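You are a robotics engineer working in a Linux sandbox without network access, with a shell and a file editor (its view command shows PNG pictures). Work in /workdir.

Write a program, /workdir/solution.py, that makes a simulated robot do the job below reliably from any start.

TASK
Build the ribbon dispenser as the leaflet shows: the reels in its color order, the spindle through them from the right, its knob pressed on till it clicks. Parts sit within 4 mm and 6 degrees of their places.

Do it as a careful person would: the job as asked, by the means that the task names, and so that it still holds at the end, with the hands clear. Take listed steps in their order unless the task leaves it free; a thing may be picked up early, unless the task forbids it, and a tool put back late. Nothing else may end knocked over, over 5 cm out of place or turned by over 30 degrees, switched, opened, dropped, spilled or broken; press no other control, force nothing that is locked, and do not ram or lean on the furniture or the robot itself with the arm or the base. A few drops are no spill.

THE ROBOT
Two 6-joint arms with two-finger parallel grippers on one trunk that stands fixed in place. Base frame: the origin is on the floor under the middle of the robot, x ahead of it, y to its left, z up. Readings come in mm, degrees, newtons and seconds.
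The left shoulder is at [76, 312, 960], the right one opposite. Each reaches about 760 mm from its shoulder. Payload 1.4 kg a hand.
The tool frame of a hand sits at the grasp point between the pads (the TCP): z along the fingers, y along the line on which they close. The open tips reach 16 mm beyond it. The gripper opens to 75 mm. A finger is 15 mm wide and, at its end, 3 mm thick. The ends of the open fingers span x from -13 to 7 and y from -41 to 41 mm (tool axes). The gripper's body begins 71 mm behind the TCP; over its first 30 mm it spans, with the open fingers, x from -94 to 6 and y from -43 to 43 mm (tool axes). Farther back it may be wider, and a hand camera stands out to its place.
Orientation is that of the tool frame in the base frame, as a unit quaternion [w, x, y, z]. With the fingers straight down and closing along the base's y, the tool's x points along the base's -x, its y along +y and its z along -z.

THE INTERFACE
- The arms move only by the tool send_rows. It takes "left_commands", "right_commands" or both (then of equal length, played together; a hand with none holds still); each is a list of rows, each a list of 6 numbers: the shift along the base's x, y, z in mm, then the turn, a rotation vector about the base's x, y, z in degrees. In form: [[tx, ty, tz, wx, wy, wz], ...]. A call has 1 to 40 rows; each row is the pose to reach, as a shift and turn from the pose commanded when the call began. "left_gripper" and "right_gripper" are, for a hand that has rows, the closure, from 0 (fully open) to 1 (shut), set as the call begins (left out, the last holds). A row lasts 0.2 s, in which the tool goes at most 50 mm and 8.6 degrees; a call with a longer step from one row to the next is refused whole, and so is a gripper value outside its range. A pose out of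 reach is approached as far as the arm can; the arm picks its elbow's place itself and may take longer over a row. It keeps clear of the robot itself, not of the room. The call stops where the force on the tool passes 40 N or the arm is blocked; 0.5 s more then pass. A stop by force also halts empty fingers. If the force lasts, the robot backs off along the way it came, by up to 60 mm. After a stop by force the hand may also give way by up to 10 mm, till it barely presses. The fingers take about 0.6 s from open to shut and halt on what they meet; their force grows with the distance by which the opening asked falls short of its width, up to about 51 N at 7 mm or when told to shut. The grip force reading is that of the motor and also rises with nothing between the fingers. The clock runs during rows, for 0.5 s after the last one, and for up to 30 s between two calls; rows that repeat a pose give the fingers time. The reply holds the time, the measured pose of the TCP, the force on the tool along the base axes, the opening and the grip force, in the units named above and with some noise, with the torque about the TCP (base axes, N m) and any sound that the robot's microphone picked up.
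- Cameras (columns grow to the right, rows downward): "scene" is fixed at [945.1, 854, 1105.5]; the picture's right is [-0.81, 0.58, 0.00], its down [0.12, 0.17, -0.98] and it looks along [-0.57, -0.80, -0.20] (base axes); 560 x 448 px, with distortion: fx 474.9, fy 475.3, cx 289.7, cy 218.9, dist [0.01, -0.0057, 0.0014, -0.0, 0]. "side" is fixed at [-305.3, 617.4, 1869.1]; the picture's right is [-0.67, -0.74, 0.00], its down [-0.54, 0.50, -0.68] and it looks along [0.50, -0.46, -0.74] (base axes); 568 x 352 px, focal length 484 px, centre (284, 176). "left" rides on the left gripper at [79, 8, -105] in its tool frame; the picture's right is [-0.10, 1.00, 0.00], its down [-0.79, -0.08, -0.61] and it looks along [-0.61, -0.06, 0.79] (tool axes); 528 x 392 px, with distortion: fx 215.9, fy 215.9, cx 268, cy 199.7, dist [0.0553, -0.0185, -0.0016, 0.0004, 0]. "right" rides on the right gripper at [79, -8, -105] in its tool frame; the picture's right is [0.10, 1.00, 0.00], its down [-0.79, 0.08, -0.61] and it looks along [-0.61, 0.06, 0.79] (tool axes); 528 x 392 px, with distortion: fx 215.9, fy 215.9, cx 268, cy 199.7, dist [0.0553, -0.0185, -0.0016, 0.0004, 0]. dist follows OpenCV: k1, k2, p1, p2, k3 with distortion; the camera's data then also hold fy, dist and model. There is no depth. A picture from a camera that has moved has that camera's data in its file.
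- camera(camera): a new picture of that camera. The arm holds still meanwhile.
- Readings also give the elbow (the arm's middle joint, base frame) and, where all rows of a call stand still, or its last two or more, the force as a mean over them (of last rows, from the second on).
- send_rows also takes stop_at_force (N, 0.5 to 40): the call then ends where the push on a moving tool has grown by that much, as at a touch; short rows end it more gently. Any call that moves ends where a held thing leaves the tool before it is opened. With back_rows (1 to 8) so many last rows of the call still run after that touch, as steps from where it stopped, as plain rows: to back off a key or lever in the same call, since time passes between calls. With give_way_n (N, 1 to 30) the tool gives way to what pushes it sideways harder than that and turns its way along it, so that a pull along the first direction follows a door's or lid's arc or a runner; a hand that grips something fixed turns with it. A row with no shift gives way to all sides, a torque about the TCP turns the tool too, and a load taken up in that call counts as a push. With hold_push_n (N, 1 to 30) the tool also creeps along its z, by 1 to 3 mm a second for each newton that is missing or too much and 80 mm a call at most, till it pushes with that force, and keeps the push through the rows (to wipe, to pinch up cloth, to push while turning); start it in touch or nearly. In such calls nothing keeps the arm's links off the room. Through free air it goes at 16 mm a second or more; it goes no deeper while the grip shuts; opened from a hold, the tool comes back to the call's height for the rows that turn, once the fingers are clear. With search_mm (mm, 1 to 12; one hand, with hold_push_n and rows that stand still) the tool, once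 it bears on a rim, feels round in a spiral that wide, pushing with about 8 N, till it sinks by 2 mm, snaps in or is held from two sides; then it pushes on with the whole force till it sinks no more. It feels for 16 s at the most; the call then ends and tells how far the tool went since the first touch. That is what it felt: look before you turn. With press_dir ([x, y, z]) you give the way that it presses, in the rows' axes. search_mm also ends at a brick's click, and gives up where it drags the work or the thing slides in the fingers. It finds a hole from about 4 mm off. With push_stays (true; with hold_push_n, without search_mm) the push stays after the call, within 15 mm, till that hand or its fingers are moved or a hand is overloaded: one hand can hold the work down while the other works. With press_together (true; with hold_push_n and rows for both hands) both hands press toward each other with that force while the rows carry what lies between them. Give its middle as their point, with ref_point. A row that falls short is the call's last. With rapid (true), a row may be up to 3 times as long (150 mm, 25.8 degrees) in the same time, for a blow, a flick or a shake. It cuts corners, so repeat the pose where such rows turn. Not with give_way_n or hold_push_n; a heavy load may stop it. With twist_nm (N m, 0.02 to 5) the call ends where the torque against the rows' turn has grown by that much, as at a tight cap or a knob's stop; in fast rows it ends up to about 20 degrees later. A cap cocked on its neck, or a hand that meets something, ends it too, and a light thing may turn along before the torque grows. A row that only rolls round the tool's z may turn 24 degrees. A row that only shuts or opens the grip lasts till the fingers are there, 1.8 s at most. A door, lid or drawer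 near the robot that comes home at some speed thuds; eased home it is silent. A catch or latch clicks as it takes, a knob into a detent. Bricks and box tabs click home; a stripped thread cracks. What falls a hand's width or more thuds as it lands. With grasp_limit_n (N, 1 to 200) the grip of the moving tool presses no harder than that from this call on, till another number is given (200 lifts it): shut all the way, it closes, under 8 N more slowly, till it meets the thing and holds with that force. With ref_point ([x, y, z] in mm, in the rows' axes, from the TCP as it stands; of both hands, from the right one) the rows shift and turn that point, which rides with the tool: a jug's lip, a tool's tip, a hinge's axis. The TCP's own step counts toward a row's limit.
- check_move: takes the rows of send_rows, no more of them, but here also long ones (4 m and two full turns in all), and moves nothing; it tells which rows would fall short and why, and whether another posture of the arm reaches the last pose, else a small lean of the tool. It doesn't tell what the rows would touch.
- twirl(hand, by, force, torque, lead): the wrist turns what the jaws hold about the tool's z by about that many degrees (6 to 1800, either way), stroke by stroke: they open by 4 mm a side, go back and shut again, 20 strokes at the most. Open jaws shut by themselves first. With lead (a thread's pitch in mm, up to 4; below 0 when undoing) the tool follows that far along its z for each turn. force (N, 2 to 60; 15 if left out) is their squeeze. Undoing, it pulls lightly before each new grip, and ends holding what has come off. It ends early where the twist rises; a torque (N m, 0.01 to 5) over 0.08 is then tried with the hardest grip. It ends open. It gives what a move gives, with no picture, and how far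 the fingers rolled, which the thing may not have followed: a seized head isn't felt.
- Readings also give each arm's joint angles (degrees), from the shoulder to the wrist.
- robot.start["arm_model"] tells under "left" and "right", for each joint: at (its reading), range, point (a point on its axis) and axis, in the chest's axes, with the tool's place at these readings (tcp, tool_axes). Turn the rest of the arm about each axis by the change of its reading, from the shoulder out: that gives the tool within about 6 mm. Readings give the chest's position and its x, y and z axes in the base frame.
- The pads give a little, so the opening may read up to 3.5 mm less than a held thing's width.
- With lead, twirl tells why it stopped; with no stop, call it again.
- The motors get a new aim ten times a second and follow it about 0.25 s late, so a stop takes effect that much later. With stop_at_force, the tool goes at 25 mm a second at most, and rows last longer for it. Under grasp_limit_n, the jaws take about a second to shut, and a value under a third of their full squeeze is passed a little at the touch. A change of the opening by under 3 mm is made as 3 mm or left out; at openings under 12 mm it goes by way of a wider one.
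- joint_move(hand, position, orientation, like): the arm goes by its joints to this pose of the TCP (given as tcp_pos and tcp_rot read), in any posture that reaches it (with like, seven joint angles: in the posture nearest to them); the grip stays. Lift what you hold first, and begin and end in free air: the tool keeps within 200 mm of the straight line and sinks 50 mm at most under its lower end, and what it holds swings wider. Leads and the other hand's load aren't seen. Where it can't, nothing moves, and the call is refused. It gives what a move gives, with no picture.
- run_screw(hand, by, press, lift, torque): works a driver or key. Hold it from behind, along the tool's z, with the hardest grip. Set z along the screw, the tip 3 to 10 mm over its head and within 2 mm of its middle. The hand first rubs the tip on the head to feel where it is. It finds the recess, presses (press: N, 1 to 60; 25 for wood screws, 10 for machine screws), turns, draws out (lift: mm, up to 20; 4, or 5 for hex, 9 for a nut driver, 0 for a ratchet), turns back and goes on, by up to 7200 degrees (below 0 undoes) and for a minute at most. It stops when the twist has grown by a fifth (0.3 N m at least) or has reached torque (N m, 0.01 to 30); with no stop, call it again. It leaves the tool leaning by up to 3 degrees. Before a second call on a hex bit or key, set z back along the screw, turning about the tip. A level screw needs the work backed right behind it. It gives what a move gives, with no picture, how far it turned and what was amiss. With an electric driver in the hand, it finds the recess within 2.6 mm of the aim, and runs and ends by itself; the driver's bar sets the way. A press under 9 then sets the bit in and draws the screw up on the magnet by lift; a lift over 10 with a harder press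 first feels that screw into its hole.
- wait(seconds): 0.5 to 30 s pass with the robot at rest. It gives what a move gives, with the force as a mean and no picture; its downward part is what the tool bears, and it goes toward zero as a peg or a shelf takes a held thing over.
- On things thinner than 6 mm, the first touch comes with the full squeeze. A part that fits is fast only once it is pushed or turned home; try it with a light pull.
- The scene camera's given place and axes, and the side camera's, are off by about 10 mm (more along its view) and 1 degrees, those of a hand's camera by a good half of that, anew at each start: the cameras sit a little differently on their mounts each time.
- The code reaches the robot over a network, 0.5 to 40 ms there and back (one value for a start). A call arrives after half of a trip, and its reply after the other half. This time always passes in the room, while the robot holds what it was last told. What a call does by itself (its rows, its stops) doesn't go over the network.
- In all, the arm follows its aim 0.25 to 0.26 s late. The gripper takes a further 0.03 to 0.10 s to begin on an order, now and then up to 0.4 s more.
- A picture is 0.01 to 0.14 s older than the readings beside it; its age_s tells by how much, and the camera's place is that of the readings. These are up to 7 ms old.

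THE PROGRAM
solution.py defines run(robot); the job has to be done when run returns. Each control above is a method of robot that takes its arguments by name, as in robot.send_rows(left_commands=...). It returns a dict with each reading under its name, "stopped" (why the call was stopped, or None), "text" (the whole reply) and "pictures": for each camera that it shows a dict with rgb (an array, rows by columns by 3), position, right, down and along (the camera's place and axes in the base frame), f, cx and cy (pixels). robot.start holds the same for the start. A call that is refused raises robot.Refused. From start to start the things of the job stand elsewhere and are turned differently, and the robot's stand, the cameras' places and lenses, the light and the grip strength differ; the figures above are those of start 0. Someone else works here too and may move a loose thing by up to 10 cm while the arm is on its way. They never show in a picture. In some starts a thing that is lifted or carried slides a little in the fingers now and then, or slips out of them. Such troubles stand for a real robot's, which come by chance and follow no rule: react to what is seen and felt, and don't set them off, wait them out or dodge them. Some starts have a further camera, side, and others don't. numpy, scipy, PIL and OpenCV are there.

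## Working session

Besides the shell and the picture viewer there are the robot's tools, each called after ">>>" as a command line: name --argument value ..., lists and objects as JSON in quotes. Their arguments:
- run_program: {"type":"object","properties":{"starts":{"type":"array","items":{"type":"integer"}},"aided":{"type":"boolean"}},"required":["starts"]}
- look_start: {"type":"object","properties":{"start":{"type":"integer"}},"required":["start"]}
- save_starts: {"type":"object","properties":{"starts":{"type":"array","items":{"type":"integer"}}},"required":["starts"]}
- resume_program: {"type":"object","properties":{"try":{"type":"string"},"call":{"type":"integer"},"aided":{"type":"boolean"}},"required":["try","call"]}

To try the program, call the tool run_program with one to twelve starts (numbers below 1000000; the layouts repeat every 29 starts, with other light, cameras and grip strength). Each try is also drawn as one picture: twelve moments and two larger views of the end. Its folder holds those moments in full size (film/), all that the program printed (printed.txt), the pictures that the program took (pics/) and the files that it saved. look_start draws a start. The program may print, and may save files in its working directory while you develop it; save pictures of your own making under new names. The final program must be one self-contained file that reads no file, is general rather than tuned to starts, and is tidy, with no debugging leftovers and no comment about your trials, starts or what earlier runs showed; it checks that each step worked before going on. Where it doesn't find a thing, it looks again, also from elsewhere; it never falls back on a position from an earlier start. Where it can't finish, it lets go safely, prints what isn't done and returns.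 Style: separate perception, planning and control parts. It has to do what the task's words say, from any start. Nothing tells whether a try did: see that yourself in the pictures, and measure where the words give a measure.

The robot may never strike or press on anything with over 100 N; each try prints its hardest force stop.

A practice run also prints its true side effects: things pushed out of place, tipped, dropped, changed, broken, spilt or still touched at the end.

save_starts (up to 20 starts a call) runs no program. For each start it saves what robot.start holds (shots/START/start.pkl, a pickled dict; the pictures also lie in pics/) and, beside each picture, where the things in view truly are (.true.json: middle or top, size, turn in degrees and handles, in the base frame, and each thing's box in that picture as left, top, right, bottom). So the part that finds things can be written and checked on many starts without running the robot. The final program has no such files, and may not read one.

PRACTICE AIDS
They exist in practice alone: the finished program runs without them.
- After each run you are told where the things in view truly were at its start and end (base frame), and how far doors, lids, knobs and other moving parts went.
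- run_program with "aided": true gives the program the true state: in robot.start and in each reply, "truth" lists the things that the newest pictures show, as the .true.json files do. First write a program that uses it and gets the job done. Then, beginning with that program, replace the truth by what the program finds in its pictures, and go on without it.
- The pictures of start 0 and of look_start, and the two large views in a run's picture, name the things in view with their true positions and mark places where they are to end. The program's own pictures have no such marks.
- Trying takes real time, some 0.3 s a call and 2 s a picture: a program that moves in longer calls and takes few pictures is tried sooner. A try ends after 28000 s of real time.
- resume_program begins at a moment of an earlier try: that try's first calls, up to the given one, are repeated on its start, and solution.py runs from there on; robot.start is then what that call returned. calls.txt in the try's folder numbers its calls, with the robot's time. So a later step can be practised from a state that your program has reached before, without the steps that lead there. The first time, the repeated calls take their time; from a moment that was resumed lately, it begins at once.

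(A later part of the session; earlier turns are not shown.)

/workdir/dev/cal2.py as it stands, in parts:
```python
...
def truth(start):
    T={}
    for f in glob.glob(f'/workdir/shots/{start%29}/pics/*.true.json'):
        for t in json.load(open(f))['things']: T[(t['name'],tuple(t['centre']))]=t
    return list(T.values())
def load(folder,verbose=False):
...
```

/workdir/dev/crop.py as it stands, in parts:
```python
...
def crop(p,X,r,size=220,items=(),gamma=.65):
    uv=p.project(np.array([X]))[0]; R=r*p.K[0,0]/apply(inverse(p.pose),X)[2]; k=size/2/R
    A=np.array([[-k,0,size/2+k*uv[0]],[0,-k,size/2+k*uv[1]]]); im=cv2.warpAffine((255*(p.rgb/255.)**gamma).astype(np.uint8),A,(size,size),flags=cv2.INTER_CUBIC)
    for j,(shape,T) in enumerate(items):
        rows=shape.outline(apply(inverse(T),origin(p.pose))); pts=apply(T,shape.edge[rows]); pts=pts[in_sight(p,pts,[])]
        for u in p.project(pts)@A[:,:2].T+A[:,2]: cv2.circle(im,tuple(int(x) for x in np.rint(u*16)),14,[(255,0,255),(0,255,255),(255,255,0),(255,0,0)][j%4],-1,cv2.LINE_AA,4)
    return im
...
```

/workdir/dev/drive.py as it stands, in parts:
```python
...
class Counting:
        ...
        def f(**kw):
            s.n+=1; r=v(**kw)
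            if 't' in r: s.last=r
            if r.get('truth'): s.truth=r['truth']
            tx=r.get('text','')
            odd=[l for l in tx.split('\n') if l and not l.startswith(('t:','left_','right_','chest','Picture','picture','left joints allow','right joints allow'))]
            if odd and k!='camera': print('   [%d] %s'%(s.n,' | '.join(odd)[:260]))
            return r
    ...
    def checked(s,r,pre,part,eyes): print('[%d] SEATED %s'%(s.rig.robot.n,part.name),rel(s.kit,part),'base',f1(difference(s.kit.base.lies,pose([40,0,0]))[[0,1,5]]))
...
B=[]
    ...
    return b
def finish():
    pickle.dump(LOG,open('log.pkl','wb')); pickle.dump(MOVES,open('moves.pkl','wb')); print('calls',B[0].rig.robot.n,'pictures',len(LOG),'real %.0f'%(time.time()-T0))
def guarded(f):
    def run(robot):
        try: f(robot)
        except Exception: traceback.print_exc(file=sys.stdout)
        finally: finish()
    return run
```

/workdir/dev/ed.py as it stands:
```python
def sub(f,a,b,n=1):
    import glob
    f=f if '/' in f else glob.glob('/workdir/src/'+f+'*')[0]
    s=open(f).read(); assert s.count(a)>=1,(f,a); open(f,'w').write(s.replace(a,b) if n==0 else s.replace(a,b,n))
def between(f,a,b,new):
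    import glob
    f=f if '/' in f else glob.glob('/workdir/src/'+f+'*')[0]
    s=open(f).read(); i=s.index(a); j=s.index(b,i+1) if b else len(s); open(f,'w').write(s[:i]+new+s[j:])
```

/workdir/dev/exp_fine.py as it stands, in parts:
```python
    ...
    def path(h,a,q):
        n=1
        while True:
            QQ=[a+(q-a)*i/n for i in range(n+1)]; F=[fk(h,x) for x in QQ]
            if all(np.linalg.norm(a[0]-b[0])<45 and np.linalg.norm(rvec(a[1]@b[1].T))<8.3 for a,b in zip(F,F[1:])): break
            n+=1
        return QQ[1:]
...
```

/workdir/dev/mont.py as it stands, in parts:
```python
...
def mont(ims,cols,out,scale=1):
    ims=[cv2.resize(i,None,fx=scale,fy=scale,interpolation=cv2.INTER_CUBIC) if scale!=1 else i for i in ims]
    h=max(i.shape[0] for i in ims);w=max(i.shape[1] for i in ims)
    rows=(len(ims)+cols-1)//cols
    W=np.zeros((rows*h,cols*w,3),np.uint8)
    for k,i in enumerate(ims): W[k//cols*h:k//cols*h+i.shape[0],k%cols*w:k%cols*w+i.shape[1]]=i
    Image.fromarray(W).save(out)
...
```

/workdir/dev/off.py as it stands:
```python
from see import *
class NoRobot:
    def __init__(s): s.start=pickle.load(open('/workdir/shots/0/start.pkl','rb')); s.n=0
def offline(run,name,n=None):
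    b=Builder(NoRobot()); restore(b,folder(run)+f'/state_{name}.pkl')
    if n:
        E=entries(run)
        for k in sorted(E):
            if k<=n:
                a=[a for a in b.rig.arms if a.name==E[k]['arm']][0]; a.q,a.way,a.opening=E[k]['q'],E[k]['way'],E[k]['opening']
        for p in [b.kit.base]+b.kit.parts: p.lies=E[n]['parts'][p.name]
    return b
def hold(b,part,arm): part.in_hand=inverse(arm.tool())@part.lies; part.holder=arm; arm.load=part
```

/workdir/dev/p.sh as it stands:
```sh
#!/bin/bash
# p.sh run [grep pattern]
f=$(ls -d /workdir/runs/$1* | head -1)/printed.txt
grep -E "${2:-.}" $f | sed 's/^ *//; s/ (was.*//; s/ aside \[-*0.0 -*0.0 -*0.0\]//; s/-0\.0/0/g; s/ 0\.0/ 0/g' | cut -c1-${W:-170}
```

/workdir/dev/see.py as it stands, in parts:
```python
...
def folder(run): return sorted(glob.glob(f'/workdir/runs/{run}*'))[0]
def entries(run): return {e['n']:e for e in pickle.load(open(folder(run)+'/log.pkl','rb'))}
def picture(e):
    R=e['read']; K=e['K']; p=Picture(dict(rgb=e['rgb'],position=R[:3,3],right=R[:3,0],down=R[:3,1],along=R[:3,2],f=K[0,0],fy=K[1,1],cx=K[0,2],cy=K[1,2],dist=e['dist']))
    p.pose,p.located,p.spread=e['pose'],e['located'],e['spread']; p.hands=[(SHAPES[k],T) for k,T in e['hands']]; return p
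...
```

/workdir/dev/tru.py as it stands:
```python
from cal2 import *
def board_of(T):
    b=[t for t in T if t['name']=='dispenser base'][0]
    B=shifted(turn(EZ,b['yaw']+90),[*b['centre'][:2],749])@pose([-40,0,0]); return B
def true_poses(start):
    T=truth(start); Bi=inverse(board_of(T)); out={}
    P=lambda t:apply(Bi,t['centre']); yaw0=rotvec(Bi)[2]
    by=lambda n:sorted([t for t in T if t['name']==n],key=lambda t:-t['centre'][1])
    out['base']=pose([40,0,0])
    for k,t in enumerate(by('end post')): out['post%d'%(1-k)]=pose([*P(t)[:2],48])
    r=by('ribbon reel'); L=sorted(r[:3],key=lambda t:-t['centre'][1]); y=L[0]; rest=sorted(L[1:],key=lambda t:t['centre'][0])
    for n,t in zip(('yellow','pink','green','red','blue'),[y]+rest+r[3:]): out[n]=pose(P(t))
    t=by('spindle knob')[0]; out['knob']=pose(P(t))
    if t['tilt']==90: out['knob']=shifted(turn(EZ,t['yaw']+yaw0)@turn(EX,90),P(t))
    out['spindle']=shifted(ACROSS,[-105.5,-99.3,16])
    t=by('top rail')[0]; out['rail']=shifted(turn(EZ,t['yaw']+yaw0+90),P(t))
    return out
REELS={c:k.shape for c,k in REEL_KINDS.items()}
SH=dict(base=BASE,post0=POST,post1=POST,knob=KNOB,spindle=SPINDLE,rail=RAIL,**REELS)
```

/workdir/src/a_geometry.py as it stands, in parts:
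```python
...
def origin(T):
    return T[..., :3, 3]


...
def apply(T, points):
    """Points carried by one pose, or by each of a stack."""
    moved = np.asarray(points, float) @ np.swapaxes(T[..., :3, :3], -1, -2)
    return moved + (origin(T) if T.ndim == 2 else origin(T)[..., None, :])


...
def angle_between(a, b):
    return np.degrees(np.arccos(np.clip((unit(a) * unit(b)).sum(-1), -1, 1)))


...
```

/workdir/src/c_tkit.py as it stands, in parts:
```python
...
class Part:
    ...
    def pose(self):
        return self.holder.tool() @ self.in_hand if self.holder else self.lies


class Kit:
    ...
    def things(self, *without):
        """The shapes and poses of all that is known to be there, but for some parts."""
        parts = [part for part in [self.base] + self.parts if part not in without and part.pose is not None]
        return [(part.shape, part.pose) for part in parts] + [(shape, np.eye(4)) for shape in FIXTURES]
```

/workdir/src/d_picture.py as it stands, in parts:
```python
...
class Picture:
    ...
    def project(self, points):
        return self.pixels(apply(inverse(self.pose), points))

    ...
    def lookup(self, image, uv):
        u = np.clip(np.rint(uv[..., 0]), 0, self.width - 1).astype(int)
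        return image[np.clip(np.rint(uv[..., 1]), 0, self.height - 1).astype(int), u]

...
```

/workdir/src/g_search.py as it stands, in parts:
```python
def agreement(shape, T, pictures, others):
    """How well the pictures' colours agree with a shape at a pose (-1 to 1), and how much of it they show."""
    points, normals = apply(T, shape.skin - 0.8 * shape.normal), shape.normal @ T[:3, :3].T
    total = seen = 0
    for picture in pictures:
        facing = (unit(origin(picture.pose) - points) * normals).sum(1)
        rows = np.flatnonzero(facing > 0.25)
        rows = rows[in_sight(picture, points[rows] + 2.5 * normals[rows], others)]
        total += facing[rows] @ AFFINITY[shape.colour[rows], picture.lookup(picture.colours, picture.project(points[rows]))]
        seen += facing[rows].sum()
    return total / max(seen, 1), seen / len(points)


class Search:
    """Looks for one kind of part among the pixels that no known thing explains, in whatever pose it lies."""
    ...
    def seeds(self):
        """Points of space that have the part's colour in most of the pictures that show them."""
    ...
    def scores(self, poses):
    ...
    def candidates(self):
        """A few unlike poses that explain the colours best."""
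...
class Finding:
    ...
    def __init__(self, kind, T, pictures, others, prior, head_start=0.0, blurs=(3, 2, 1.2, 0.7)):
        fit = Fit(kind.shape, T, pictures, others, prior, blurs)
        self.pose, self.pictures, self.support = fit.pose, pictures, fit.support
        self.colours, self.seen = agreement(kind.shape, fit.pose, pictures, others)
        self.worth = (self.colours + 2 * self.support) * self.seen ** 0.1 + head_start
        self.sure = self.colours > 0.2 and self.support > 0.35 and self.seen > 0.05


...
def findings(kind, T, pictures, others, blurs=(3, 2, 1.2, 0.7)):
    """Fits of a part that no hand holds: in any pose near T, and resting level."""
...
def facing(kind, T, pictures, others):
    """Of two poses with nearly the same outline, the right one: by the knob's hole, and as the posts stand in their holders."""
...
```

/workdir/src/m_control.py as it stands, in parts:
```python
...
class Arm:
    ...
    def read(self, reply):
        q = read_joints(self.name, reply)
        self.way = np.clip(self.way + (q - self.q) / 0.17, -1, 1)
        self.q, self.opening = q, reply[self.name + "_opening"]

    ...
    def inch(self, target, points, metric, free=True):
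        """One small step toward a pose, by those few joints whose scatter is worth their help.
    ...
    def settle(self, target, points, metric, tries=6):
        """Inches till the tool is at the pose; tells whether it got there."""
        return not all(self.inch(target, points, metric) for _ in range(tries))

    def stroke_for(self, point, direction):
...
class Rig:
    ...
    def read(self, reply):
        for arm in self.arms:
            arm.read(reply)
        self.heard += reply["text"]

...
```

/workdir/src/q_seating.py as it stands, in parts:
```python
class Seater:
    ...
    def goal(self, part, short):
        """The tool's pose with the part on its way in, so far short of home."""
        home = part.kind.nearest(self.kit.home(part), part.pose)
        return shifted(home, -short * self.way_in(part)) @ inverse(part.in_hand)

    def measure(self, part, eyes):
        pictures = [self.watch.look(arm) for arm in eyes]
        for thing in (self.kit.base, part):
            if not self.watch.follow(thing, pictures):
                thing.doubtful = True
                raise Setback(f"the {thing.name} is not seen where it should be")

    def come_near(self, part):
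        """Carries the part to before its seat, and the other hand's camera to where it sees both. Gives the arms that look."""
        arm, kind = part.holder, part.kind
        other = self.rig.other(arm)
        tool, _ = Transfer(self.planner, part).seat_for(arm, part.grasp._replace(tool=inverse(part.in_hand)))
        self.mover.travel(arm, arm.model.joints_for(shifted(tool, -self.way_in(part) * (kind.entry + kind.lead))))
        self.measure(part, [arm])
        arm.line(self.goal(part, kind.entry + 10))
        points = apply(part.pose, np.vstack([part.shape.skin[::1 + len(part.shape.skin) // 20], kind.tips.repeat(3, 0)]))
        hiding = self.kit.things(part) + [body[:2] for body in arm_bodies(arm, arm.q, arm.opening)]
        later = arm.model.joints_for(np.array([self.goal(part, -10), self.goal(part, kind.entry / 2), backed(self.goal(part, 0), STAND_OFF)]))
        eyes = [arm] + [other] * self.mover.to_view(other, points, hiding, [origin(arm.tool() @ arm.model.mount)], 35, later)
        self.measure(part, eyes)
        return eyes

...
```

View /workdir/view/a.png

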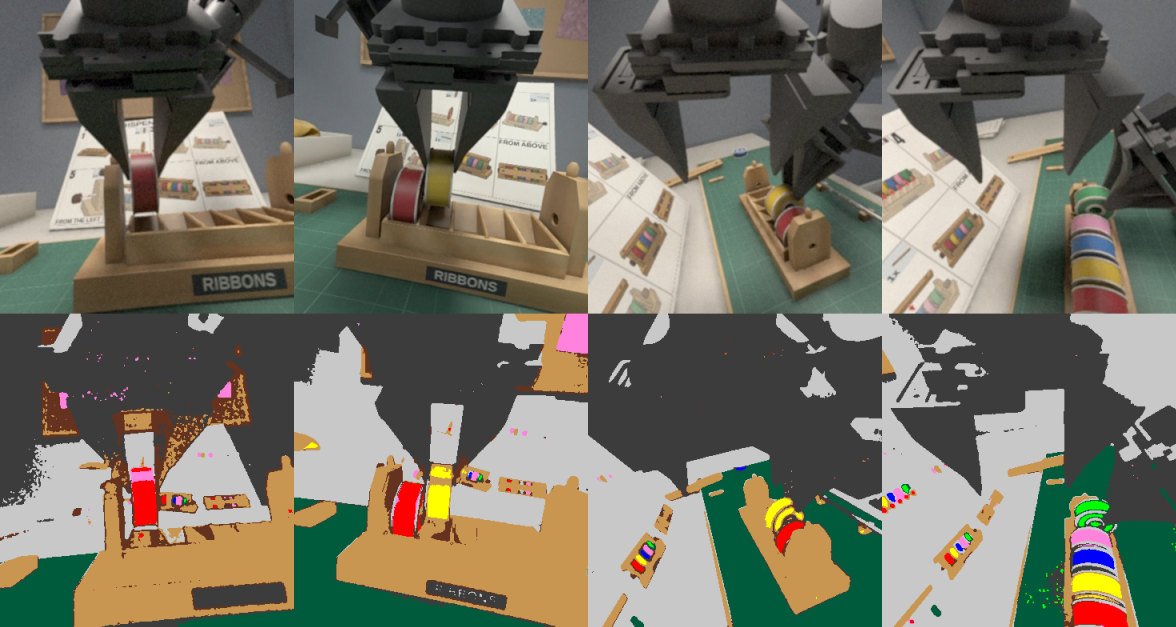

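```bash
cd /workdir; python3 - <<'E'
import sys; sys.path.insert(0,'dev')
from ed import *
sub('g_search','''        total += facing[rows] @ AFFINITY[shape.colour[rows], picture.lookup(picture.colours, picture.project(points[rows]))]
''','''        says = AFFINITY[shape.colour[rows], picture.lookup(picture.colours, picture.project(points[rows]))]
        total += facing[rows] @ np.where(shape.colour[rows] == COLOURS.index("grey"), np.maximum(says, -0.3), says)
''')
sub('g_search','self.sure = self.colours > 0.2 and self.support > 0.35 and self.seen > 0.05','self.sure = self.seen > 0.05 and (self.colours > 0.2 and self.support > 0.35 or self.colours > 0 and self.support > 0.55)')
between('q_seating','        self.measure(part, [arm])\n','        hiding =','''        points = apply(self.goal(part, kind.entry + 10) @ part.in_hand, np.vstack([part.shape.skin[::1 + len(part.shape.skin) // 20], kind.tips.repeat(3, 0)]))
''')
E
cat > dev/k4.py <<'E'
from see import *
M=pickle.load(open(folder(sys.argv[1])+'/moves.pkl','rb'))
a,b=map(int,sys.argv[2:4])
for m in M:
    if a<=m['n']<=b and len(m['path'])==1:
        w=m['path'][0]-m['start']; g=m['end']-m['start']
        print(m['n'],m['name'][0],' '.join('%5.2f>%5.2f%s'%(x,y,'r' if x*s<0 else ' ') if abs(x)>1e-3 else '     >%5.2f '%y if abs(y)>.05 else ' '*12 for x,y,s in zip(w,g,m['way'])))
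E
python3 dev/k4.py 023 84 143
```

```text
85 l      > 0.10                    >-0.05   0.94> 0.12       > 0.11   0.41> 0.31 
86 l                                         0.85> 0.10       >-0.13              
87 l                                         0.74> 0.02               -0.21>-0.06r
88 l      >-0.06                             0.74> 0.07                           
89 l                                         0.69> 0.02                           
90 l                                         0.73> 0.08       > 0.08   0.19> 0.31 
91 l                                         0.72> 0.09       > 0.10   0.22> 0.38 
92 l                                         0.63> 0.07                    >-0.06 
93 l                                         0.61> 0.13       > 0.10   0.18> 0.28 
94 l      > 0.06                                 >-0.28  -1.02>-0.90r -2.90>-2.51r
97 l              -0.13>-0.15r               0.76> 0.68r               0.31> 0.62r
98 l                                                                  -0.39>-0.62r
99 l                                                                   0.19> 0.04r
100 l      >-0.06                                                       0.16> 0.34r
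103 l                                        -0.79>-0.79r      >-0.05  -0.55>-0.72r
106 l                                        -0.89>-0.79r              -0.76>-0.64r
107 l                                             > 0.07                0.17> 0.04r
108 l                                                                   0.30> 0.44r
109 l                                                                  -0.17>-0.48r
110 l                                                                   0.32> 0.48r
111 l                                                                  -0.17>-0.02r
114 l                                        -0.66>-0.30r                          
115 l      > 0.11       > 0.05       >-0.07  -0.34>-0.04       > 0.09              
116 l      > 0.07                                 > 0.21   0.47> 0.39r  1.13> 1.05 
117 l                                        -0.39>-0.03r              -0.59>-0.49r
118 l                                        -0.34>-0.02r      >-0.11  -0.16>-0.42 
119 l                                        -0.34> 0.00                           
120 l                                        -0.33>-0.00                           
121 l                                        -0.38>-0.08       >-0.10  -0.24>-0.32 
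122 l                                        -0.30> 0.02                           
123 l      >-0.06                            -0.34>-0.01                           
126 l      > 0.06  -0.32>-0.03                                          0.35> 0.52r
127 l              -0.25> 0.01                             0.42> 0.49r  0.71> 0.69 
128 l              -0.25>-0.02                                                     
129 l              -0.22>-0.20                                                     
130 l              -0.02> 0.00                                                     
131 l              -0.02>-0.01                                                     
134 l      >-0.06   0.38> 0.35r              -1.94>-2.11r              -0.54>-0.51r
135 l                                         0.22> 0.90r      > 0.07              
136 l                                        -0.68>-1.39r      > 0.07              
137 l      >-0.10                             0.71> 1.28r      >-0.10       >-0.06 
138 l      > 0.11                            -0.56>-0.87r      > 0.07   0.27> 0.44r
139 l      >-0.12                             0.28> 0.79r      >-0.09  -0.31>-0.58r
140 l               0.12> 0.41               -0.46>-0.70r      > 0.07   0.43> 0.20r
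141 l              -0.29>-0.38r                           -0.45>-0.76  -1.04>-1.03r
142 l                                                                  -0.68>-0.61 
143 l               0.03> 0.05r                                                    
```

```bash
cd /workdir; cat > dev/k5.py <<'E'
from see import *
M=[m for r in sys.argv[1:] for m in pickle.load(open(folder(r)+'/moves.pkl','rb')) if m['free'] and not (r=='023' and 83<m['n']<150)]
for kind,sel in(('inch',lambda m:len(m['path'])==1),('path',lambda m:len(m['path'])>1)):
  for j in range(6):
    out=[]
    for rev in(0,1):
        R=np.array([(abs(m['path'][-1][j]-m['start'][j]),(m['end'][j]-m['path'][-1][j])*np.sign(m['path'][-1][j]-m['start'][j])) for m in M if sel(m) and abs(m['path'][-1][j]-m['start'][j])>.1 and ((m['path'][-1][j]-m['start'][j])*m['way'][j]<0)==rev]).reshape(-1,2)
        out.append('n%3d over %5.2f sd %.2f'%(len(R),np.median(R[:,1]),R[:,1].std()) if len(R) else '-')
    idle=[m['end'][j]-m['start'][j] for m in M if sel(m) and abs(m['path'][-1][j]-m['start'][j])<.001]
    print(kind,j+1,' | rev '.join(out),'idle sd %.2f'%np.std(idle) if idle else '')
print(M[-1]['lag'])
E
python3 dev/k5.py 023
```

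```text
inch 1 n  2 over -0.02 sd 0.12 | rev - idle sd 0.05
inch 2 n  7 over -0.11 sd 0.18 | rev n  3 over -0.13 sd 0.10 idle sd 0.03
inch 3 - | rev - idle sd 0.03
inch 4 n  5 over -0.23 sd 0.22 | rev n  7 over  0.15 sd 0.24 idle sd 0.04
inch 5 n  7 over  0.08 sd 0.16 | rev n  7 over -0.03 sd 0.19 idle sd 0.04
inch 6 n  4 over  0.05 sd 0.06 | rev n  9 over -0.04 sd 0.17 idle sd 0.04
path 1 n 22 over -0.03 sd 0.10 | rev n 45 over -0.03 sd 0.13 idle sd 0.00
path 2 n 37 over  0.09 sd 0.24 | rev n 42 over  0.07 sd 0.24 
path 3 n 27 over  0.10 sd 0.25 | rev n 53 over  0.00 sd 0.26 
path 4 n 35 over  0.09 sd 0.25 | rev n 44 over  0.00 sd 0.36 
path 5 n 24 over -0.07 sd 0.18 | rev n 50 over  0.01 sd 0.19 
path 6 n 35 over -0.01 sd 0.17 | rev n 40 over  0.01 sd 0.16 
[[-0.39 -0.16  0.52  0.02 -0.06 -0.02]
 [ 0.18 -0.35 -0.15 -0.11 -0.09 -0.18]]
```

```bash
cd /workdir; python3 - <<'E'
import sys; sys.path.insert(0,'dev')
from ed import *
sub('m_control','''        return not all(self.inch(target, points, metric) for _ in range(tries))
''','''        lag = self.lag.copy()
        if all(self.inch(target, points, metric) for _ in range(tries)):
            self.lag = lag
            return False
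        return True
''')
sub('m_control','''"""Inches till the tool is at the pose; tells whether it got there."""''','''"""Inches till the tool is at the pose; tells whether it got there. If not, it may be touching, and has learnt nothing."""''')
E
cat > /tmp/f.sh <<'E'
E
sed -i 's/^    def checked(s,r,pre,part,eyes)/    def checked(s,r,pre,part,eyes,*a)/' dev/drive.py; python3 - <<'E'
s=open('/workdir/dev/drive.py').read()
s=s.replace("def finish():\n","def finish():\n    REAL.write(''.join(KEEP[-int(os.environ.get('TAIL',12)):]))\n") if 0 else s
s=s.replace('''def guarded(f):
    def run(robot):
        try: f(robot)
        except Exception: traceback.print_exc(file=sys.stdout)
        finally: finish()
''','''def guarded(f):
    def run(robot):
        real=sys.stdout; sys.stdout=open('full.txt','w',buffering=1)
        try: f(robot)
        except Exception: print(''.join(traceback.format_exc().splitlines(True)[-5:]))
        finally:
            finish(); sys.stdout.close(); sys.stdout=real
            L=open('full.txt').read().splitlines(); import re
            keep=[l for l in L if re.match(r'[a-zA-Z]',l) or 'stopped' in l]
            print('\\n'.join(l[:140] for l in keep[-8:])); print('seated:',[p.name[:3] for p in B[0].kit.parts if p.seated])
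''')
open('/workdir/dev/drive.py','w').write(s)
E
sed -i 's#| head -1)/printed.txt#| head -1)/full.txt#' dev/p.sh
```

```text
(no output)
```

>>> resume_program --try "015_start5" --call 40 --aided true

```text
start 5: the program ran to its end; ended at 1127 s after 443 calls; force stops 0; side effects: none; picture: runs/024_start5/film.png
truly, at the start (base frame, mm): dispenser base middle [455.0, 10.0, 771.0], turned -90.0 degrees; end post middle [505.0, 210.0, 799.0], turned -90.0 degrees; end post middle [505.0, 290.0, 799.0], turned -90.0 degrees; ribbon reel middle [403.0, -187.0, 760.0], turned 33.0 degrees; ribbon reel middle [341.0, 388.0, 760.0], turned -65.0 degrees; ribbon reel middle [398.0, -378.0, 760.0], turned 34.0 degrees; ribbon reel middle [299.0, 225.0, 760.0], turned 7.0 degrees; ribbon reel middle [410.0, 260.0, 760.0], turned -122.0 degrees; reel spindle middle [309.0, 5.0, 765.0], turned -180.0 degrees; top rail middle [586.0, -310.0, 758.0], turned -172.0 degrees; spindle knob middle [278.0, -223.0, 759.0], turned -18.0 degrees; ribbon dispenser board middle [415.0, 10.0, 752.0], turned -90.0 degrees
truly, at the end (base frame, mm): dispenser base middle [455.0, 10.0, 771.0], turned -90.0 degrees; end post middle [455.0, -72.0, 805.0], turned -90.0 degrees; end post middle [455.0, 92.0, 805.0], turned -90.0 degrees; ribbon reel middle [455.0, 67.0, 802.0], turned 0.0 degrees; ribbon reel middle [455.0, 39.0, 802.0], turned 0.0 degrees; ribbon reel middle [455.0, 11.0, 803.0], turned -1.0 degrees; ribbon reel middle [455.0, -17.0, 802.0], turned 0.0 degrees; ribbon reel middle [455.0, -45.0, 802.0], turned -180.0 degrees; reel spindle middle [455.0, 5.0, 802.0], turned -180.0 degrees; top rail middle [586.0, -309.0, 758.0],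 turned -172.0 degrees; spindle knob middle [278.0, -223.0, 759.0], turned -18.0 degrees; ribbon dispenser board middle [415.0, 10.0, 752.0], turned -90.0 degrees
knob: the knob is 55 mm from where it was
knob: the knob is 77 mm from where it was
knob: the knob is 20 mm from where it was
knob: the knob is 27 mm from where it was
knob: no way is found for the knob
knob: no way is found for the knob
lib.GiveUp: the knob is not fitted
calls 483 pictures 130 real 741
seated: ['rig', 'lef', 'red', 'yel', 'blu', 'pin', 'gre', 'spi']
```

```bash
cd /workdir; dev/p.sh 024 "saved" | tr '\n' ';'; echo; dev/p.sh 024 | sed -n '/PLAN spindle/,$p' | grep -v joints | cut -c1-130 | head -70
```

```text
== saved 0 call 71 t 131 real 44;== saved 1 call 99 t 177 real 83;== saved 2 call 137 t 257 real 145;== saved 3 call 182 t 361 real 226;== saved 4 call 222 t 445 real 291;== saved 5 call 260 t 520 real 348;== saved 6 call 300 t 612 real 423;== saved 7 call 403 t 840 real 590;
[300] PLAN spindle: right w24 yaw-86 tilt6 mat to right w24 at [-100.0 -320.0 12.4] cost 3.3  1.6s
[303] spindle moved [0.2 1.8 -2.8 3.4 0 -0.2]
spindle: the spindle is 9 mm from where it was
[305] PLAN spindle: left w8 yaw-80 tilt2 air to right w24 at [-44.3 -13.0 181.7] cost 2.8  0.9s
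[309] spindle moved [-0.1 -3.7 0 0 0 -0.3]
[314] grasped, opening 6.7
[315] line -> tips [-144.0 -4.5 -20.7] turn [-2.3 0 -0.6] F [-0.9 -0.6 -1.0]
[316] spindle held moved [-0.3 -1.0 -2.8 -20.4 0.4 1.7]
[318] spindle held moved [-0.1 0.9 0.1 -0.5 8.6 -5.0]
[321] spindle held moved [-2.9 4.3 7.0 -0.6 6.2 -5.4]
spindle: the spindle is 36 mm from where it was
[323] PLAN spindle: left w8 yaw-123 tilt33 air to right w24 at [7.3 10.7 152.8] cost 2.4  0.7s
[326] spindle held moved [1.2 -2.2 -3.6 -4.7 -26.2 19.3]
[329] spindle held NOT SURE
spindle: the spindle is not seen in the other hand
[330] line -> tips [-204.1 -81.8 67.7] turn [-30.8 0 88.8] F [1.7 -0.7 -0.2]
[332] PLAN spindle: left w8 yaw-119 tilt32 air to right w24 at [-59.2 93.9 154.4] cost 1.3  0.6s
[335] spindle held moved [6.0 -6.4 -9.7 -7.3 2.4 -4.8]
[338] spindle held NOT SURE
spindle: the spindle is not seen in the other hand
[340] PLAN spindle: left w8 yaw-30 tilt42 air to right w24 at [20.0 59.1 186.1] cost 1.5  0.7s
[346] spindle held moved [-0.7 5.9 10.0 0.9 3.1 2.6]
spindle: the spindle is 19 mm from where it was
[348] PLAN spindle: left w8 yaw-47 tilt21 mat to right w24 at [-100.0 120.0 12.4] cost 4.1  0.7s
[351] spindle held moved [-0.2 11.3 -6.8 4.8 -2.0 -5.6]
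[356] spindle moved [6.0 1.7 -0.4 0.6 -0.3 -1.3]
[356] PLAN spindle: right w24 yaw68 tilt43 direct cost 1.6  0.1s
[363] spindle moved [1.5 3.1 0 0 0 0.2]
[367] grasped, opening 22.6
[374] measured tips [1.6 -206.8 -3.7] turn [-0.7 0 -0.1]
[378] aimed in 4, J1, hover 4.5 tips [0.2 -187.5 -0.4] turn [-0.1 0 0.2]
[380] measured tips [3.9 -193.0 3.8] turn [1.0 0 -0.1]
[382] aimed in 2, J1, hover 5.7 tips [0.0 -187.5 0.5] turn [-0.1 0 -0.1]
[383] line -> tips [0.5 -176.1 2.6] turn [0.5 0 0.1] F [0.6 0.5 0.2]
[384] line -> tips [1.9 -28.3 -0.7] turn [-0.2 0 0] F [1.7 0.3 -1.4]
[385] aimed in 2, J1, hover 4.2 tips [-2.4 -23.5 -0.4] turn [-0.2 0 -0.2]
[387] measured tips [0.1 -27.9 -2.5] turn [-0.6 0 -0.1]
[396] aimed in 9, J1, hover 3.4 tips [-0.4 -23.5 0.1] turn [-0.2 0 -0.3]
[397] line -> tips [0.3 -18.5 -1.6] turn [-0.4 0 -0.1] F [-0.7 -3.0 -0.3]
[398] line -> tips [1.1 1.4 -1.2] turn [-0.3 0 0] F [-2.7 0.1 -0.8]
[403] SEATED spindle tips [-0.3 1.3 -2.1] turn [-0.4 0 0.2] base [0.1 -0.4 0]
== saved 7 call 403 t 840 real 590
[410] knob NOT SURE
[413] knob at [-136.0 -235.0 4.9]
[418] knob NOT SURE
[421] knob at [-136.5 -234.5 5.7]
[427] knob NOT SURE
[430] knob at [-136.9 -233.0 10.0]
[435] knob NOT SURE
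[438] knob at [-137.0 -233.3 7.5]
[443] knob NOT SURE
[446] knob at [-137.0 -233.2 7.6]
[452] knob moved [-58.7 84.0 -3.4 107.0 136.2 29.3]
[452] PLAN knob: left w24 yaw-150 tilt39 air to right w24 at [20.0 101.9 191.3] cost 10.3  3.5s
[456] look left NOT located 1663 0.56
[456] knob NOT SURE
[456] knob moved [7.7 46.8 4.9 6.4 0.3 -125.6]
knob: the knob is 55 mm from where it was
[460] PLAN knob: right w24 yaw119 tilt40 air to left w24 at [-13.8 -101.2 115.4] cost 5.6  1.3s
[464] knob NOT SURE
[464] knob moved [-2.4 56.5 -1.7 7.6 158.6 13.0]
knob: the knob is 77 mm from where it was
[466] PLAN knob: left w24 yaw-157 tilt37 direct cost 0.8  0.3s
[470] knob moved [-5.3 8.0 -4.4 24.8 -44.1 -9.8]
knob: the knob is 20 mm from where it was
[472] PLAN knob: right w24 yaw-161 tilt31 air to left w24 at [20.0 -86.8 150.1] cost 7.0  0.9s
[476] knob moved [-5.9 -3.8 0 0 0 -2.1]
[478] knob moved [-1.2 -6.4 -2.0 41.2 -80.0 0]
knob: the knob is 27 mm from where it was
knob: no way is found for the knob
```

```bash
cd /workdir; cat > dev/k3.py <<'E'
from see import *
E=entries('024'); print([(n,e['arm'][0]) for n,e in E.items() if n>403])
PAL=np.array([(0,90,60),(200,200,200),(60,60,60),(200,150,80),(140,50,30),(255,0,0),(255,255,0),(0,0,255),(255,130,220),(0,255,0)],np.uint8)
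ims=[];b=[]
for n in [n for n in E if n>403][:7]:
    p=picture(E[n]); T=pose([-137,-233,10]); ims.append(lab(crop(p,origin(T),25,170,[(KNOB,T)]*(n%2)),str(n))); p.rgb=PAL[p.colours]; b.append(crop(p,origin(T),25,170,[]))
mont(ims+b,7,'/workdir/view/a.png')
E
python3 dev/k3.py
```

```text
[(407, 'r'), (410, 'r'), (413, 'r'), (415, 'r'), (418, 'r'), (421, 'r'), (424, 'r'), (427, 'r'), (430, 'r'), (432, 'r'), (435, 'r'), (438, 'r'), (440, 'r'), (443, 'r'), (446, 'r'), (449, 'r'), (452, 'r'), (456, 'l'), (464, 'r'), (470, 'l'), (476, 'r'), (478, 'r')]
```

View /workdir/view/a.png

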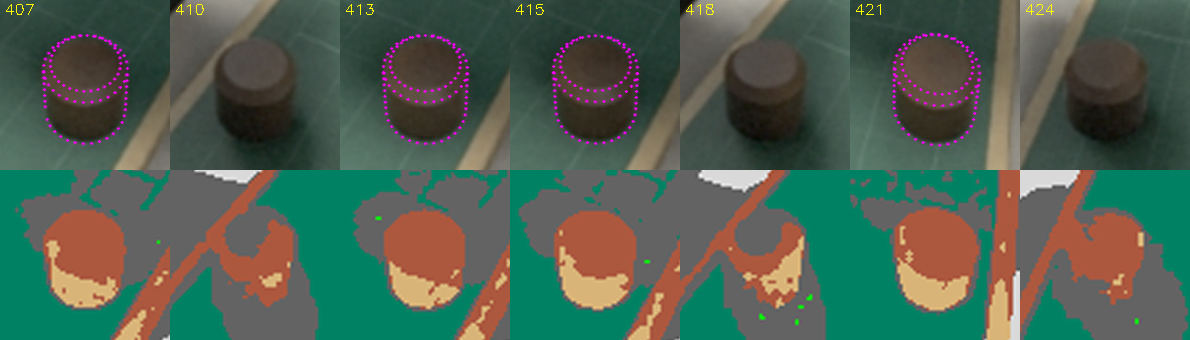

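```bash
cd /workdir; cat > dev/k3.py <<'E'
from off import *
E=entries('024'); b=offline('024','7'); kit=b.kit; print(kit.knob.lies)
for ns in((407,410),(413,),(449,452),(464,),(476,478)):
    P=[picture(E[n]) for n in ns]; S=Search(KNOB_KIND,P,kit.things(kit.knob)); C=S.candidates(); print(ns,len(S.seeds()))
    for T,s in zip(list(C)+[pose([-137,-233,10])],S.scores(np.array(list(C)+[pose([-137,-233,10])]))):
        F=findings(KNOB_KIND,T,P,S.known)
        print('  ',f1(origin(T)),'%.0f'%s,' | '.join('%s tilt %.0f c%.2f s%.2f seen%.2f w%.2f'%(f1(origin(f.pose)),angle_between(f.pose[:3,2],EZ),f.colours,f.support,f.seen,f.worth) for f in F))
E
python3 dev/k3.py
```

```text
[[   0.19    0.98    0.   -137.1 ]
 [  -0.98    0.19   -0.   -232.9 ]
 [  -0.     -0.      1.     10.  ]
 [   0.      0.      0.      1.  ]]
(407, 410) 201
   [-192.5 -136.3 7.1] 18 [-192.0 -138.0 6.6] tilt 37 c0.98 s0.27 seen0.20 w1.29 | [-196.7 -137.2 1.0] tilt 0 c0.74 s0.14 seen0.20 w1.02 | [-190.2 -137.9 3.0] tilt 90 c0.70 s0.16 seen0.20 w1.02 | [-196.7 -137.2 1.0] tilt 0 c0.74 s0.14 seen0.20 w1.02
   [-190.1 -141.0 8.8] 18 [-191.0 -143.2 8.4] tilt 46 c1.00 s0.29 seen0.19 w1.33 | [-190.3 -143.4 3.0] tilt 90 c0.68 s0.15 seen0.19 w0.98
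   [-194.4 -137.2 4.3] 17 [-194.1 -139.3 3.9] tilt 41 c1.00 s0.28 seen0.21 w1.34 | [-199.2 -137.8 1.0] tilt 0 c0.85 s0.18 seen0.18 w1.18 | [-192.8 -138.1 3.0] tilt 90 c0.95 s0.17 seen0.18 w1.22 | [-199.2 -137.8 1.0] tilt 0 c0.85 s0.18 seen0.18 w1.18
   [-198.5 -129.9 3.8] 17 [-198.0 -129.1 4.0] tilt 4 c0.97 s0.16 seen0.23 w1.12 | [-198.9 -130.1 1.0] tilt 0 c0.88 s0.19 seen0.22 w1.23 | [-197.0 -130.3 3.0] tilt 90 c1.00 s0.19 seen0.20 w1.32 | [-198.9 -130.1 1.0] tilt 0 c0.88 s0.19 seen0.22 w1.23
   [-137.0 -233.0 10.0] 13 [-136.9 -233.1 9.5] tilt 2 c0.69 s0.64 seen0.46 w1.82 | [-137.1 -232.9 10.0] tilt 0 c0.69 s0.62 seen0.46 w1.93 | [-137.1 -232.7 12.0] tilt 90 c0.59 s0.43 seen0.48 w1.49 | [-137.1 -232.9 10.0] tilt 0 c0.69 s0.62 seen0.46 w1.93
(413,) 40
   [-137.1 -230.6 11.4] 9 [-139.6 -231.0 11.2] tilt 120 c0.78 s0.45 seen0.22 w1.44 | [-138.3 -231.1 10.0] tilt 180 c0.76 s0.63 seen0.24 w1.91 | [-137.9 -231.1 12.0] tilt 90 c0.89 s0.46 seen0.18 w1.67 | [-138.3 -231.1 10.0] tilt 180 c0.76 s0.63 seen0.24 w1.91
   [-139.0 -230.3 12.9] 8 [-137.8 -230.5 12.4] tilt 166 c0.78 s0.54 seen0.24 w1.61 | [-138.1 -231.3 10.0] tilt 180 c0.77 s0.63 seen0.24 w1.91 | [-137.6 -230.1 12.0] tilt 90 c0.79 s0.40 seen0.24 w1.54 | [-138.1 -231.3 10.0] tilt 180 c0.77 s0.63 seen0.24 w1.91
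   [-138.7 -231.5 10.4] 8 [-137.4 -233.1 10.0] tilt 92 c0.83 s0.45 seen0.24 w1.50 | [-138.0 -231.5 10.0] tilt 180 c0.81 s0.64 seen0.25 w1.97 | [-138.5 -232.2 12.0] tilt 90 c0.77 s0.47 seen0.24 w1.64 | [-138.0 -231.5 10.0] tilt 180 c0.81 s0.64 seen0.25 w1.97
   [-135.9 -231.8 10.2] 8 [-137.1 -233.6 9.3] tilt 89 c0.84 s0.59 seen0.24 w1.74 | [-137.2 -232.9 10.0] tilt 0 c0.80 s0.62 seen0.24 w1.92 | [-138.0 -232.1 12.0] tilt 90 c0.81 s0.55 seen0.24 w1.80 | [-137.2 -232.9 10.0] tilt 0 c0.80 s0.62 seen0.24 w1.92
   [-137.0 -233.0 10.0] 5 [-136.8 -233.7 8.8] tilt 3 c0.84 s0.63 seen0.24 w1.81 | [-137.2 -232.9 10.0] tilt 0 c0.83 s0.62 seen0.24 w1.95 | [-138.4 -230.8 12.0] tilt 90 c0.74 s0.49 seen0.23 w1.63 | [-137.2 -232.9 10.0] tilt 0 c0.83 s0.62 seen0.24 w1.95
(449, 452) 168
   [-193.0 -144.4 5.4] 18 [-192.8 -145.2 5.1] tilt 43 c1.00 s0.28 seen0.20 w1.33 | [-199.0 -145.3 1.0] tilt 0 c0.85 s0.19 seen0.19 w1.19 | [-195.3 -143.2 3.0] tilt 90 c0.91 s0.16 seen0.19 w1.20 | [-199.0 -145.3 1.0] tilt 0 c0.85 s0.19 seen0.19 w1.19
   [-197.8 -142.5 4.7] 17 [-198.1 -143.8 4.6] tilt 25 c1.00 s0.24 seen0.19 w1.25 | [-200.3 -143.7 1.0] tilt 0 c0.91 s0.22 seen0.18 w1.28 | [-199.6 -145.2 3.0] tilt 90 c1.00 s0.16 seen0.17 w1.26 | [-200.3 -143.7 1.0] tilt 0 c0.91 s0.22 seen0.18 w1.28
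   [-195.6 -145.3 8.0] 17 [-195.5 -145.9 7.9] tilt 32 c0.90 s0.25 seen0.20 w1.20 | [-196.2 -148.9 3.0] tilt 90 c0.76 s0.19 seen0.18 w1.11
   [-192.7 -144.4 3.0] 17 [-196.6 -146.4 3.1] tilt 159 c1.00 s0.34 seen0.20 w1.44 | [-198.4 -147.2 1.0] tilt 180 c1.00 s0.23 seen0.18 w1.38 | [-197.0 -147.4 3.0] tilt 90 c1.00 s0.20 seen0.15 w1.31 | [-198.4 -147.2 1.0] tilt 180 c1.00 s0.23 seen0.18 w1.38
   [-137.0 -233.0 10.0] 13 [-136.9 -233.1 9.4] tilt 2 c0.72 s0.64 seen0.47 w1.85 | [-136.9 -233.1 10.0] tilt 0 c0.71 s0.63 seen0.47 w1.97 | [-138.3 -230.9 12.0] tilt 90 c0.64 s0.45 seen0.48 w1.58 | [-136.9 -233.1 10.0] tilt 0 c0.71 s0.63 seen0.47 w1.97
(464,) 102
   [-189.2 -53.7 7.5] 13 [-187.3 -52.1 7.8] tilt 49 c0.44 s0.30 seen0.14 w0.86 | [-188.3 -52.3 3.0] tilt 90 c0.61 s0.11 seen0.17 w0.84
   [-189.9 -45.2 7.6] 12 [-191.3 -46.2 7.6] tilt 146 c0.96 s0.32 seen0.20 w1.37 | [-191.7 -46.1 3.0] tilt 90 c0.85 s0.14 seen0.21 w1.11
   [-192.1 -45.6 3.2] 12 [-193.3 -44.4 4.0] tilt 140 c0.98 s0.35 seen0.21 w1.44 | [-197.1 -45.6 1.0] tilt 180 c0.96 s0.19 seen0.22 w1.30 | [-194.6 -42.0 3.0] tilt 90 c0.97 s0.18 seen0.20 w1.28 | [-197.1 -45.6 1.0] tilt 180 c0.96 s0.19 seen0.22 w1.30
   [-181.0 -61.6 7.8] 12 [-189.2 -60.8 9.4] tilt 164 c0.98 s0.24 seen0.22 w1.26
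   [-137.0 -233.0 10.0] 0 [-137.8 -233.6 10.0] tilt 0 c0.00 s0.34 seen0.00 w0.00 | [-137.5 -234.2 10.0] tilt 0 c0.25 s0.81 seen0.00 w1.14 | [-137.8 -233.6 12.0] tilt 90 c-0.24 s0.00 seen0.00 w0.01 | [-137.5 -234.2 10.0] tilt 0 c0.25 s0.81 seen0.00 w1.14
(476, 478) 73
   [-201.2 254.1 12.9] 13 [-199.2 256.0 13.3] tilt 10 c0.65 s0.19 seen0.33 w0.91
   [-202.6 258.8 10.9] 12 [-199.5 260.8 11.3] tilt 10 c0.68 s0.20 seen0.32 w0.97
   [-204.0 246.3 12.8] 11 [-201.9 247.7 13.2] tilt 28 c0.58 s0.12 seen0.26 w0.72
   [-202.7 257.5 8.6] 10 [-201.0 258.2 8.6] tilt 161 c0.59 s0.16 seen0.32 w0.81 | [-200.3 260.8 3.0] tilt 90 c0.38 s0.23 seen0.28 w0.89
   [-137.0 -233.0 10.0] 0 [-137.0 -233.0 10.0] tilt 0 c0.00 s0.00 seen0.00 w0.00 | [-137.0 -233.0 10.0] tilt 0 c0.00 s0.00 seen0.00 w0.15 | [-137.0 -233.0 12.0] tilt 90 c0.00 s0.00 seen0.00 w0.15 | [-137.0 -233.0 10.0] tilt 0 c0.00 s0.00 seen0.00 w0.15
```

```bash
cd /workdir; cat dev/tru.py; python3 - <<'E'
import sys; sys.path.insert(0,'dev')
from tru import *
for s in range(29):
    P=true_poses(s); B=board_of(truth(s))
    print(s,'board',np.round(origin(B)[:2]).astype(int),'knob',np.round(origin(P['knob'])).astype(int),'sp',np.round(origin(P['spindle'])).astype(int),'rail',np.round(origin(P['rail'])).astype(int),end=' |\n' if s%2 else ' | ')
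E
```

```text
from cal2 import *
def board_of(T):
    b=[t for t in T if t['name']=='dispenser base'][0]
    B=shifted(turn(EZ,b['yaw']+90),[*b['centre'][:2],749])@pose([-40,0,0]); return B
def true_poses(start):
    T=truth(start); Bi=inverse(board_of(T)); out={}
    P=lambda t:apply(Bi,t['centre']); yaw0=rotvec(Bi)[2]
    by=lambda n:sorted([t for t in T if t['name']==n],key=lambda t:-t['centre'][1])
    out['base']=pose([40,0,0])
    for k,t in enumerate(by('end post')): out['post%d'%(1-k)]=pose([*P(t)[:2],48])
    r=by('ribbon reel'); L=sorted(r[:3],key=lambda t:-t['centre'][1]); y=L[0]; rest=sorted(L[1:],key=lambda t:t['centre'][0])
    for n,t in zip(('yellow','pink','green','red','blue'),[y]+rest+r[3:]): out[n]=pose(P(t))
    t=by('spindle knob')[0]; out['knob']=pose(P(t))
    if t['tilt']==90: out['knob']=shifted(turn(EZ,t['yaw']+yaw0)@turn(EX,90),P(t))
    out['spindle']=shifted(ACROSS,[-105.5,-99.3,16])
    t=by('top rail')[0]; out['rail']=shifted(turn(EZ,t['yaw']+yaw0+90),P(t))
    return out
REELS={c:k.shape for c,k in REEL_KINDS.items()}
SH=dict(base=BASE,post0=POST,post1=POST,knob=KNOB,spindle=SPINDLE,rail=RAIL,**REELS)
0 board [515 -36] knob [-151 -206   10] sp [-106  -99   16] rail [ 171 -337    4] | 1 board [458  58] knob [-103 -224   10] sp [-106  -99   16] rail [ 155 -309    8] |
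2 board [515  10] knob [ -86 -210   10] sp [-106  -99   16] rail [ 197 -320    4] | 3 board [410  59] knob [-147 -290   10] sp [-106  -99   16] rail [  97 -332   14] |
4 board [415 -40] knob [ -81 -243   10] sp [-106  -99   16] rail [ 134 -310   12] | 5 board [415  10] knob [-137 -233   10] sp [-106  -99   16] rail [ 171 -320    9] |
6 board [ 461 -133] knob [ -85 -273   10] sp [-106  -99   16] rail [ 178 -345    3] | 7 board [469 -47] knob [ -88 -331   10] sp [-106  -99   16] rail [ 156 -275    6] |
8 board [570 -91] knob [-115 -252   10] sp [-106  -99   16] rail [ 153 -151    6] | 9 board [ 515 -140] knob [-109 -285   10] sp [-106  -99   16] rail [ 176 -342    4] |
10 board [ 458 -133] knob [ -68 -207   10] sp [-106  -99   16] rail [ 159 -316    7] | 11 board [408 -43] knob [-112 -221   10] sp [-106  -99   16] rail [ 134 -313    6] |
12 board [465 -90] knob [-108 -215   10] sp [-106  -99   16] rail [ 174 -279    7] | 13 board [565 -40] knob [ -69 -236   10] sp [-106  -99   16] rail [  75 -262   11] |
14 board [513  21] knob [-159 -274   10] sp [-106  -99   16] rail [ 168 -334    9] | 15 board [465 -40] knob [-171 -270    6] sp [-106  -99   16] rail [ 116 -320   13] |
16 board [415  10] knob [ -57 -252   10] sp [-106  -99   16] rail [ 148 -169    6] | 17 board [515 -90] knob [ -89 -216   10] sp [-106  -99   16] rail [ 122 -328   14] |
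18 board [515 -90] knob [-156 -212   10] sp [-106  -99   16] rail [ 158 -263    6] | 19 board [515 -40] knob [-140 -249   10] sp [-106  -99   16] rail [ 203 -256    7] |
20 board [515  10] knob [ -73 -234   10] sp [-106  -99   16] rail [ 120 -237   14] | 21 board [415 -40] knob [-147 -314   10] sp [-106  -99   16] rail [ 193 -323    3] |
22 board [465 -90] knob [ -92 -275   10] sp [-106  -99   16] rail [  95 -341   14] | 23 board [415 -40] knob [-182 -210    2] sp [-106  -99   16] rail [ 167 -323    5] |
24 board [ 565 -140] knob [-128 -264   10] sp [-106  -99   16] rail [ 188 -343    8] | 25 board [517 -88] knob [-150 -293   10] sp [-106  -99   16] rail [ 150 -312    6] |
26 board [515  10] knob [-100 -240   10] sp [-106  -99   16] rail [ 137 -268   13] | 27 board [460 -21] knob [-104 -277   10] sp [-106  -99   16] rail [ 189 -333    4] |
28 board [510 -42] knob [-150 -277   10] sp [-106  -99   16] rail [ 139 -325   11] | 
```

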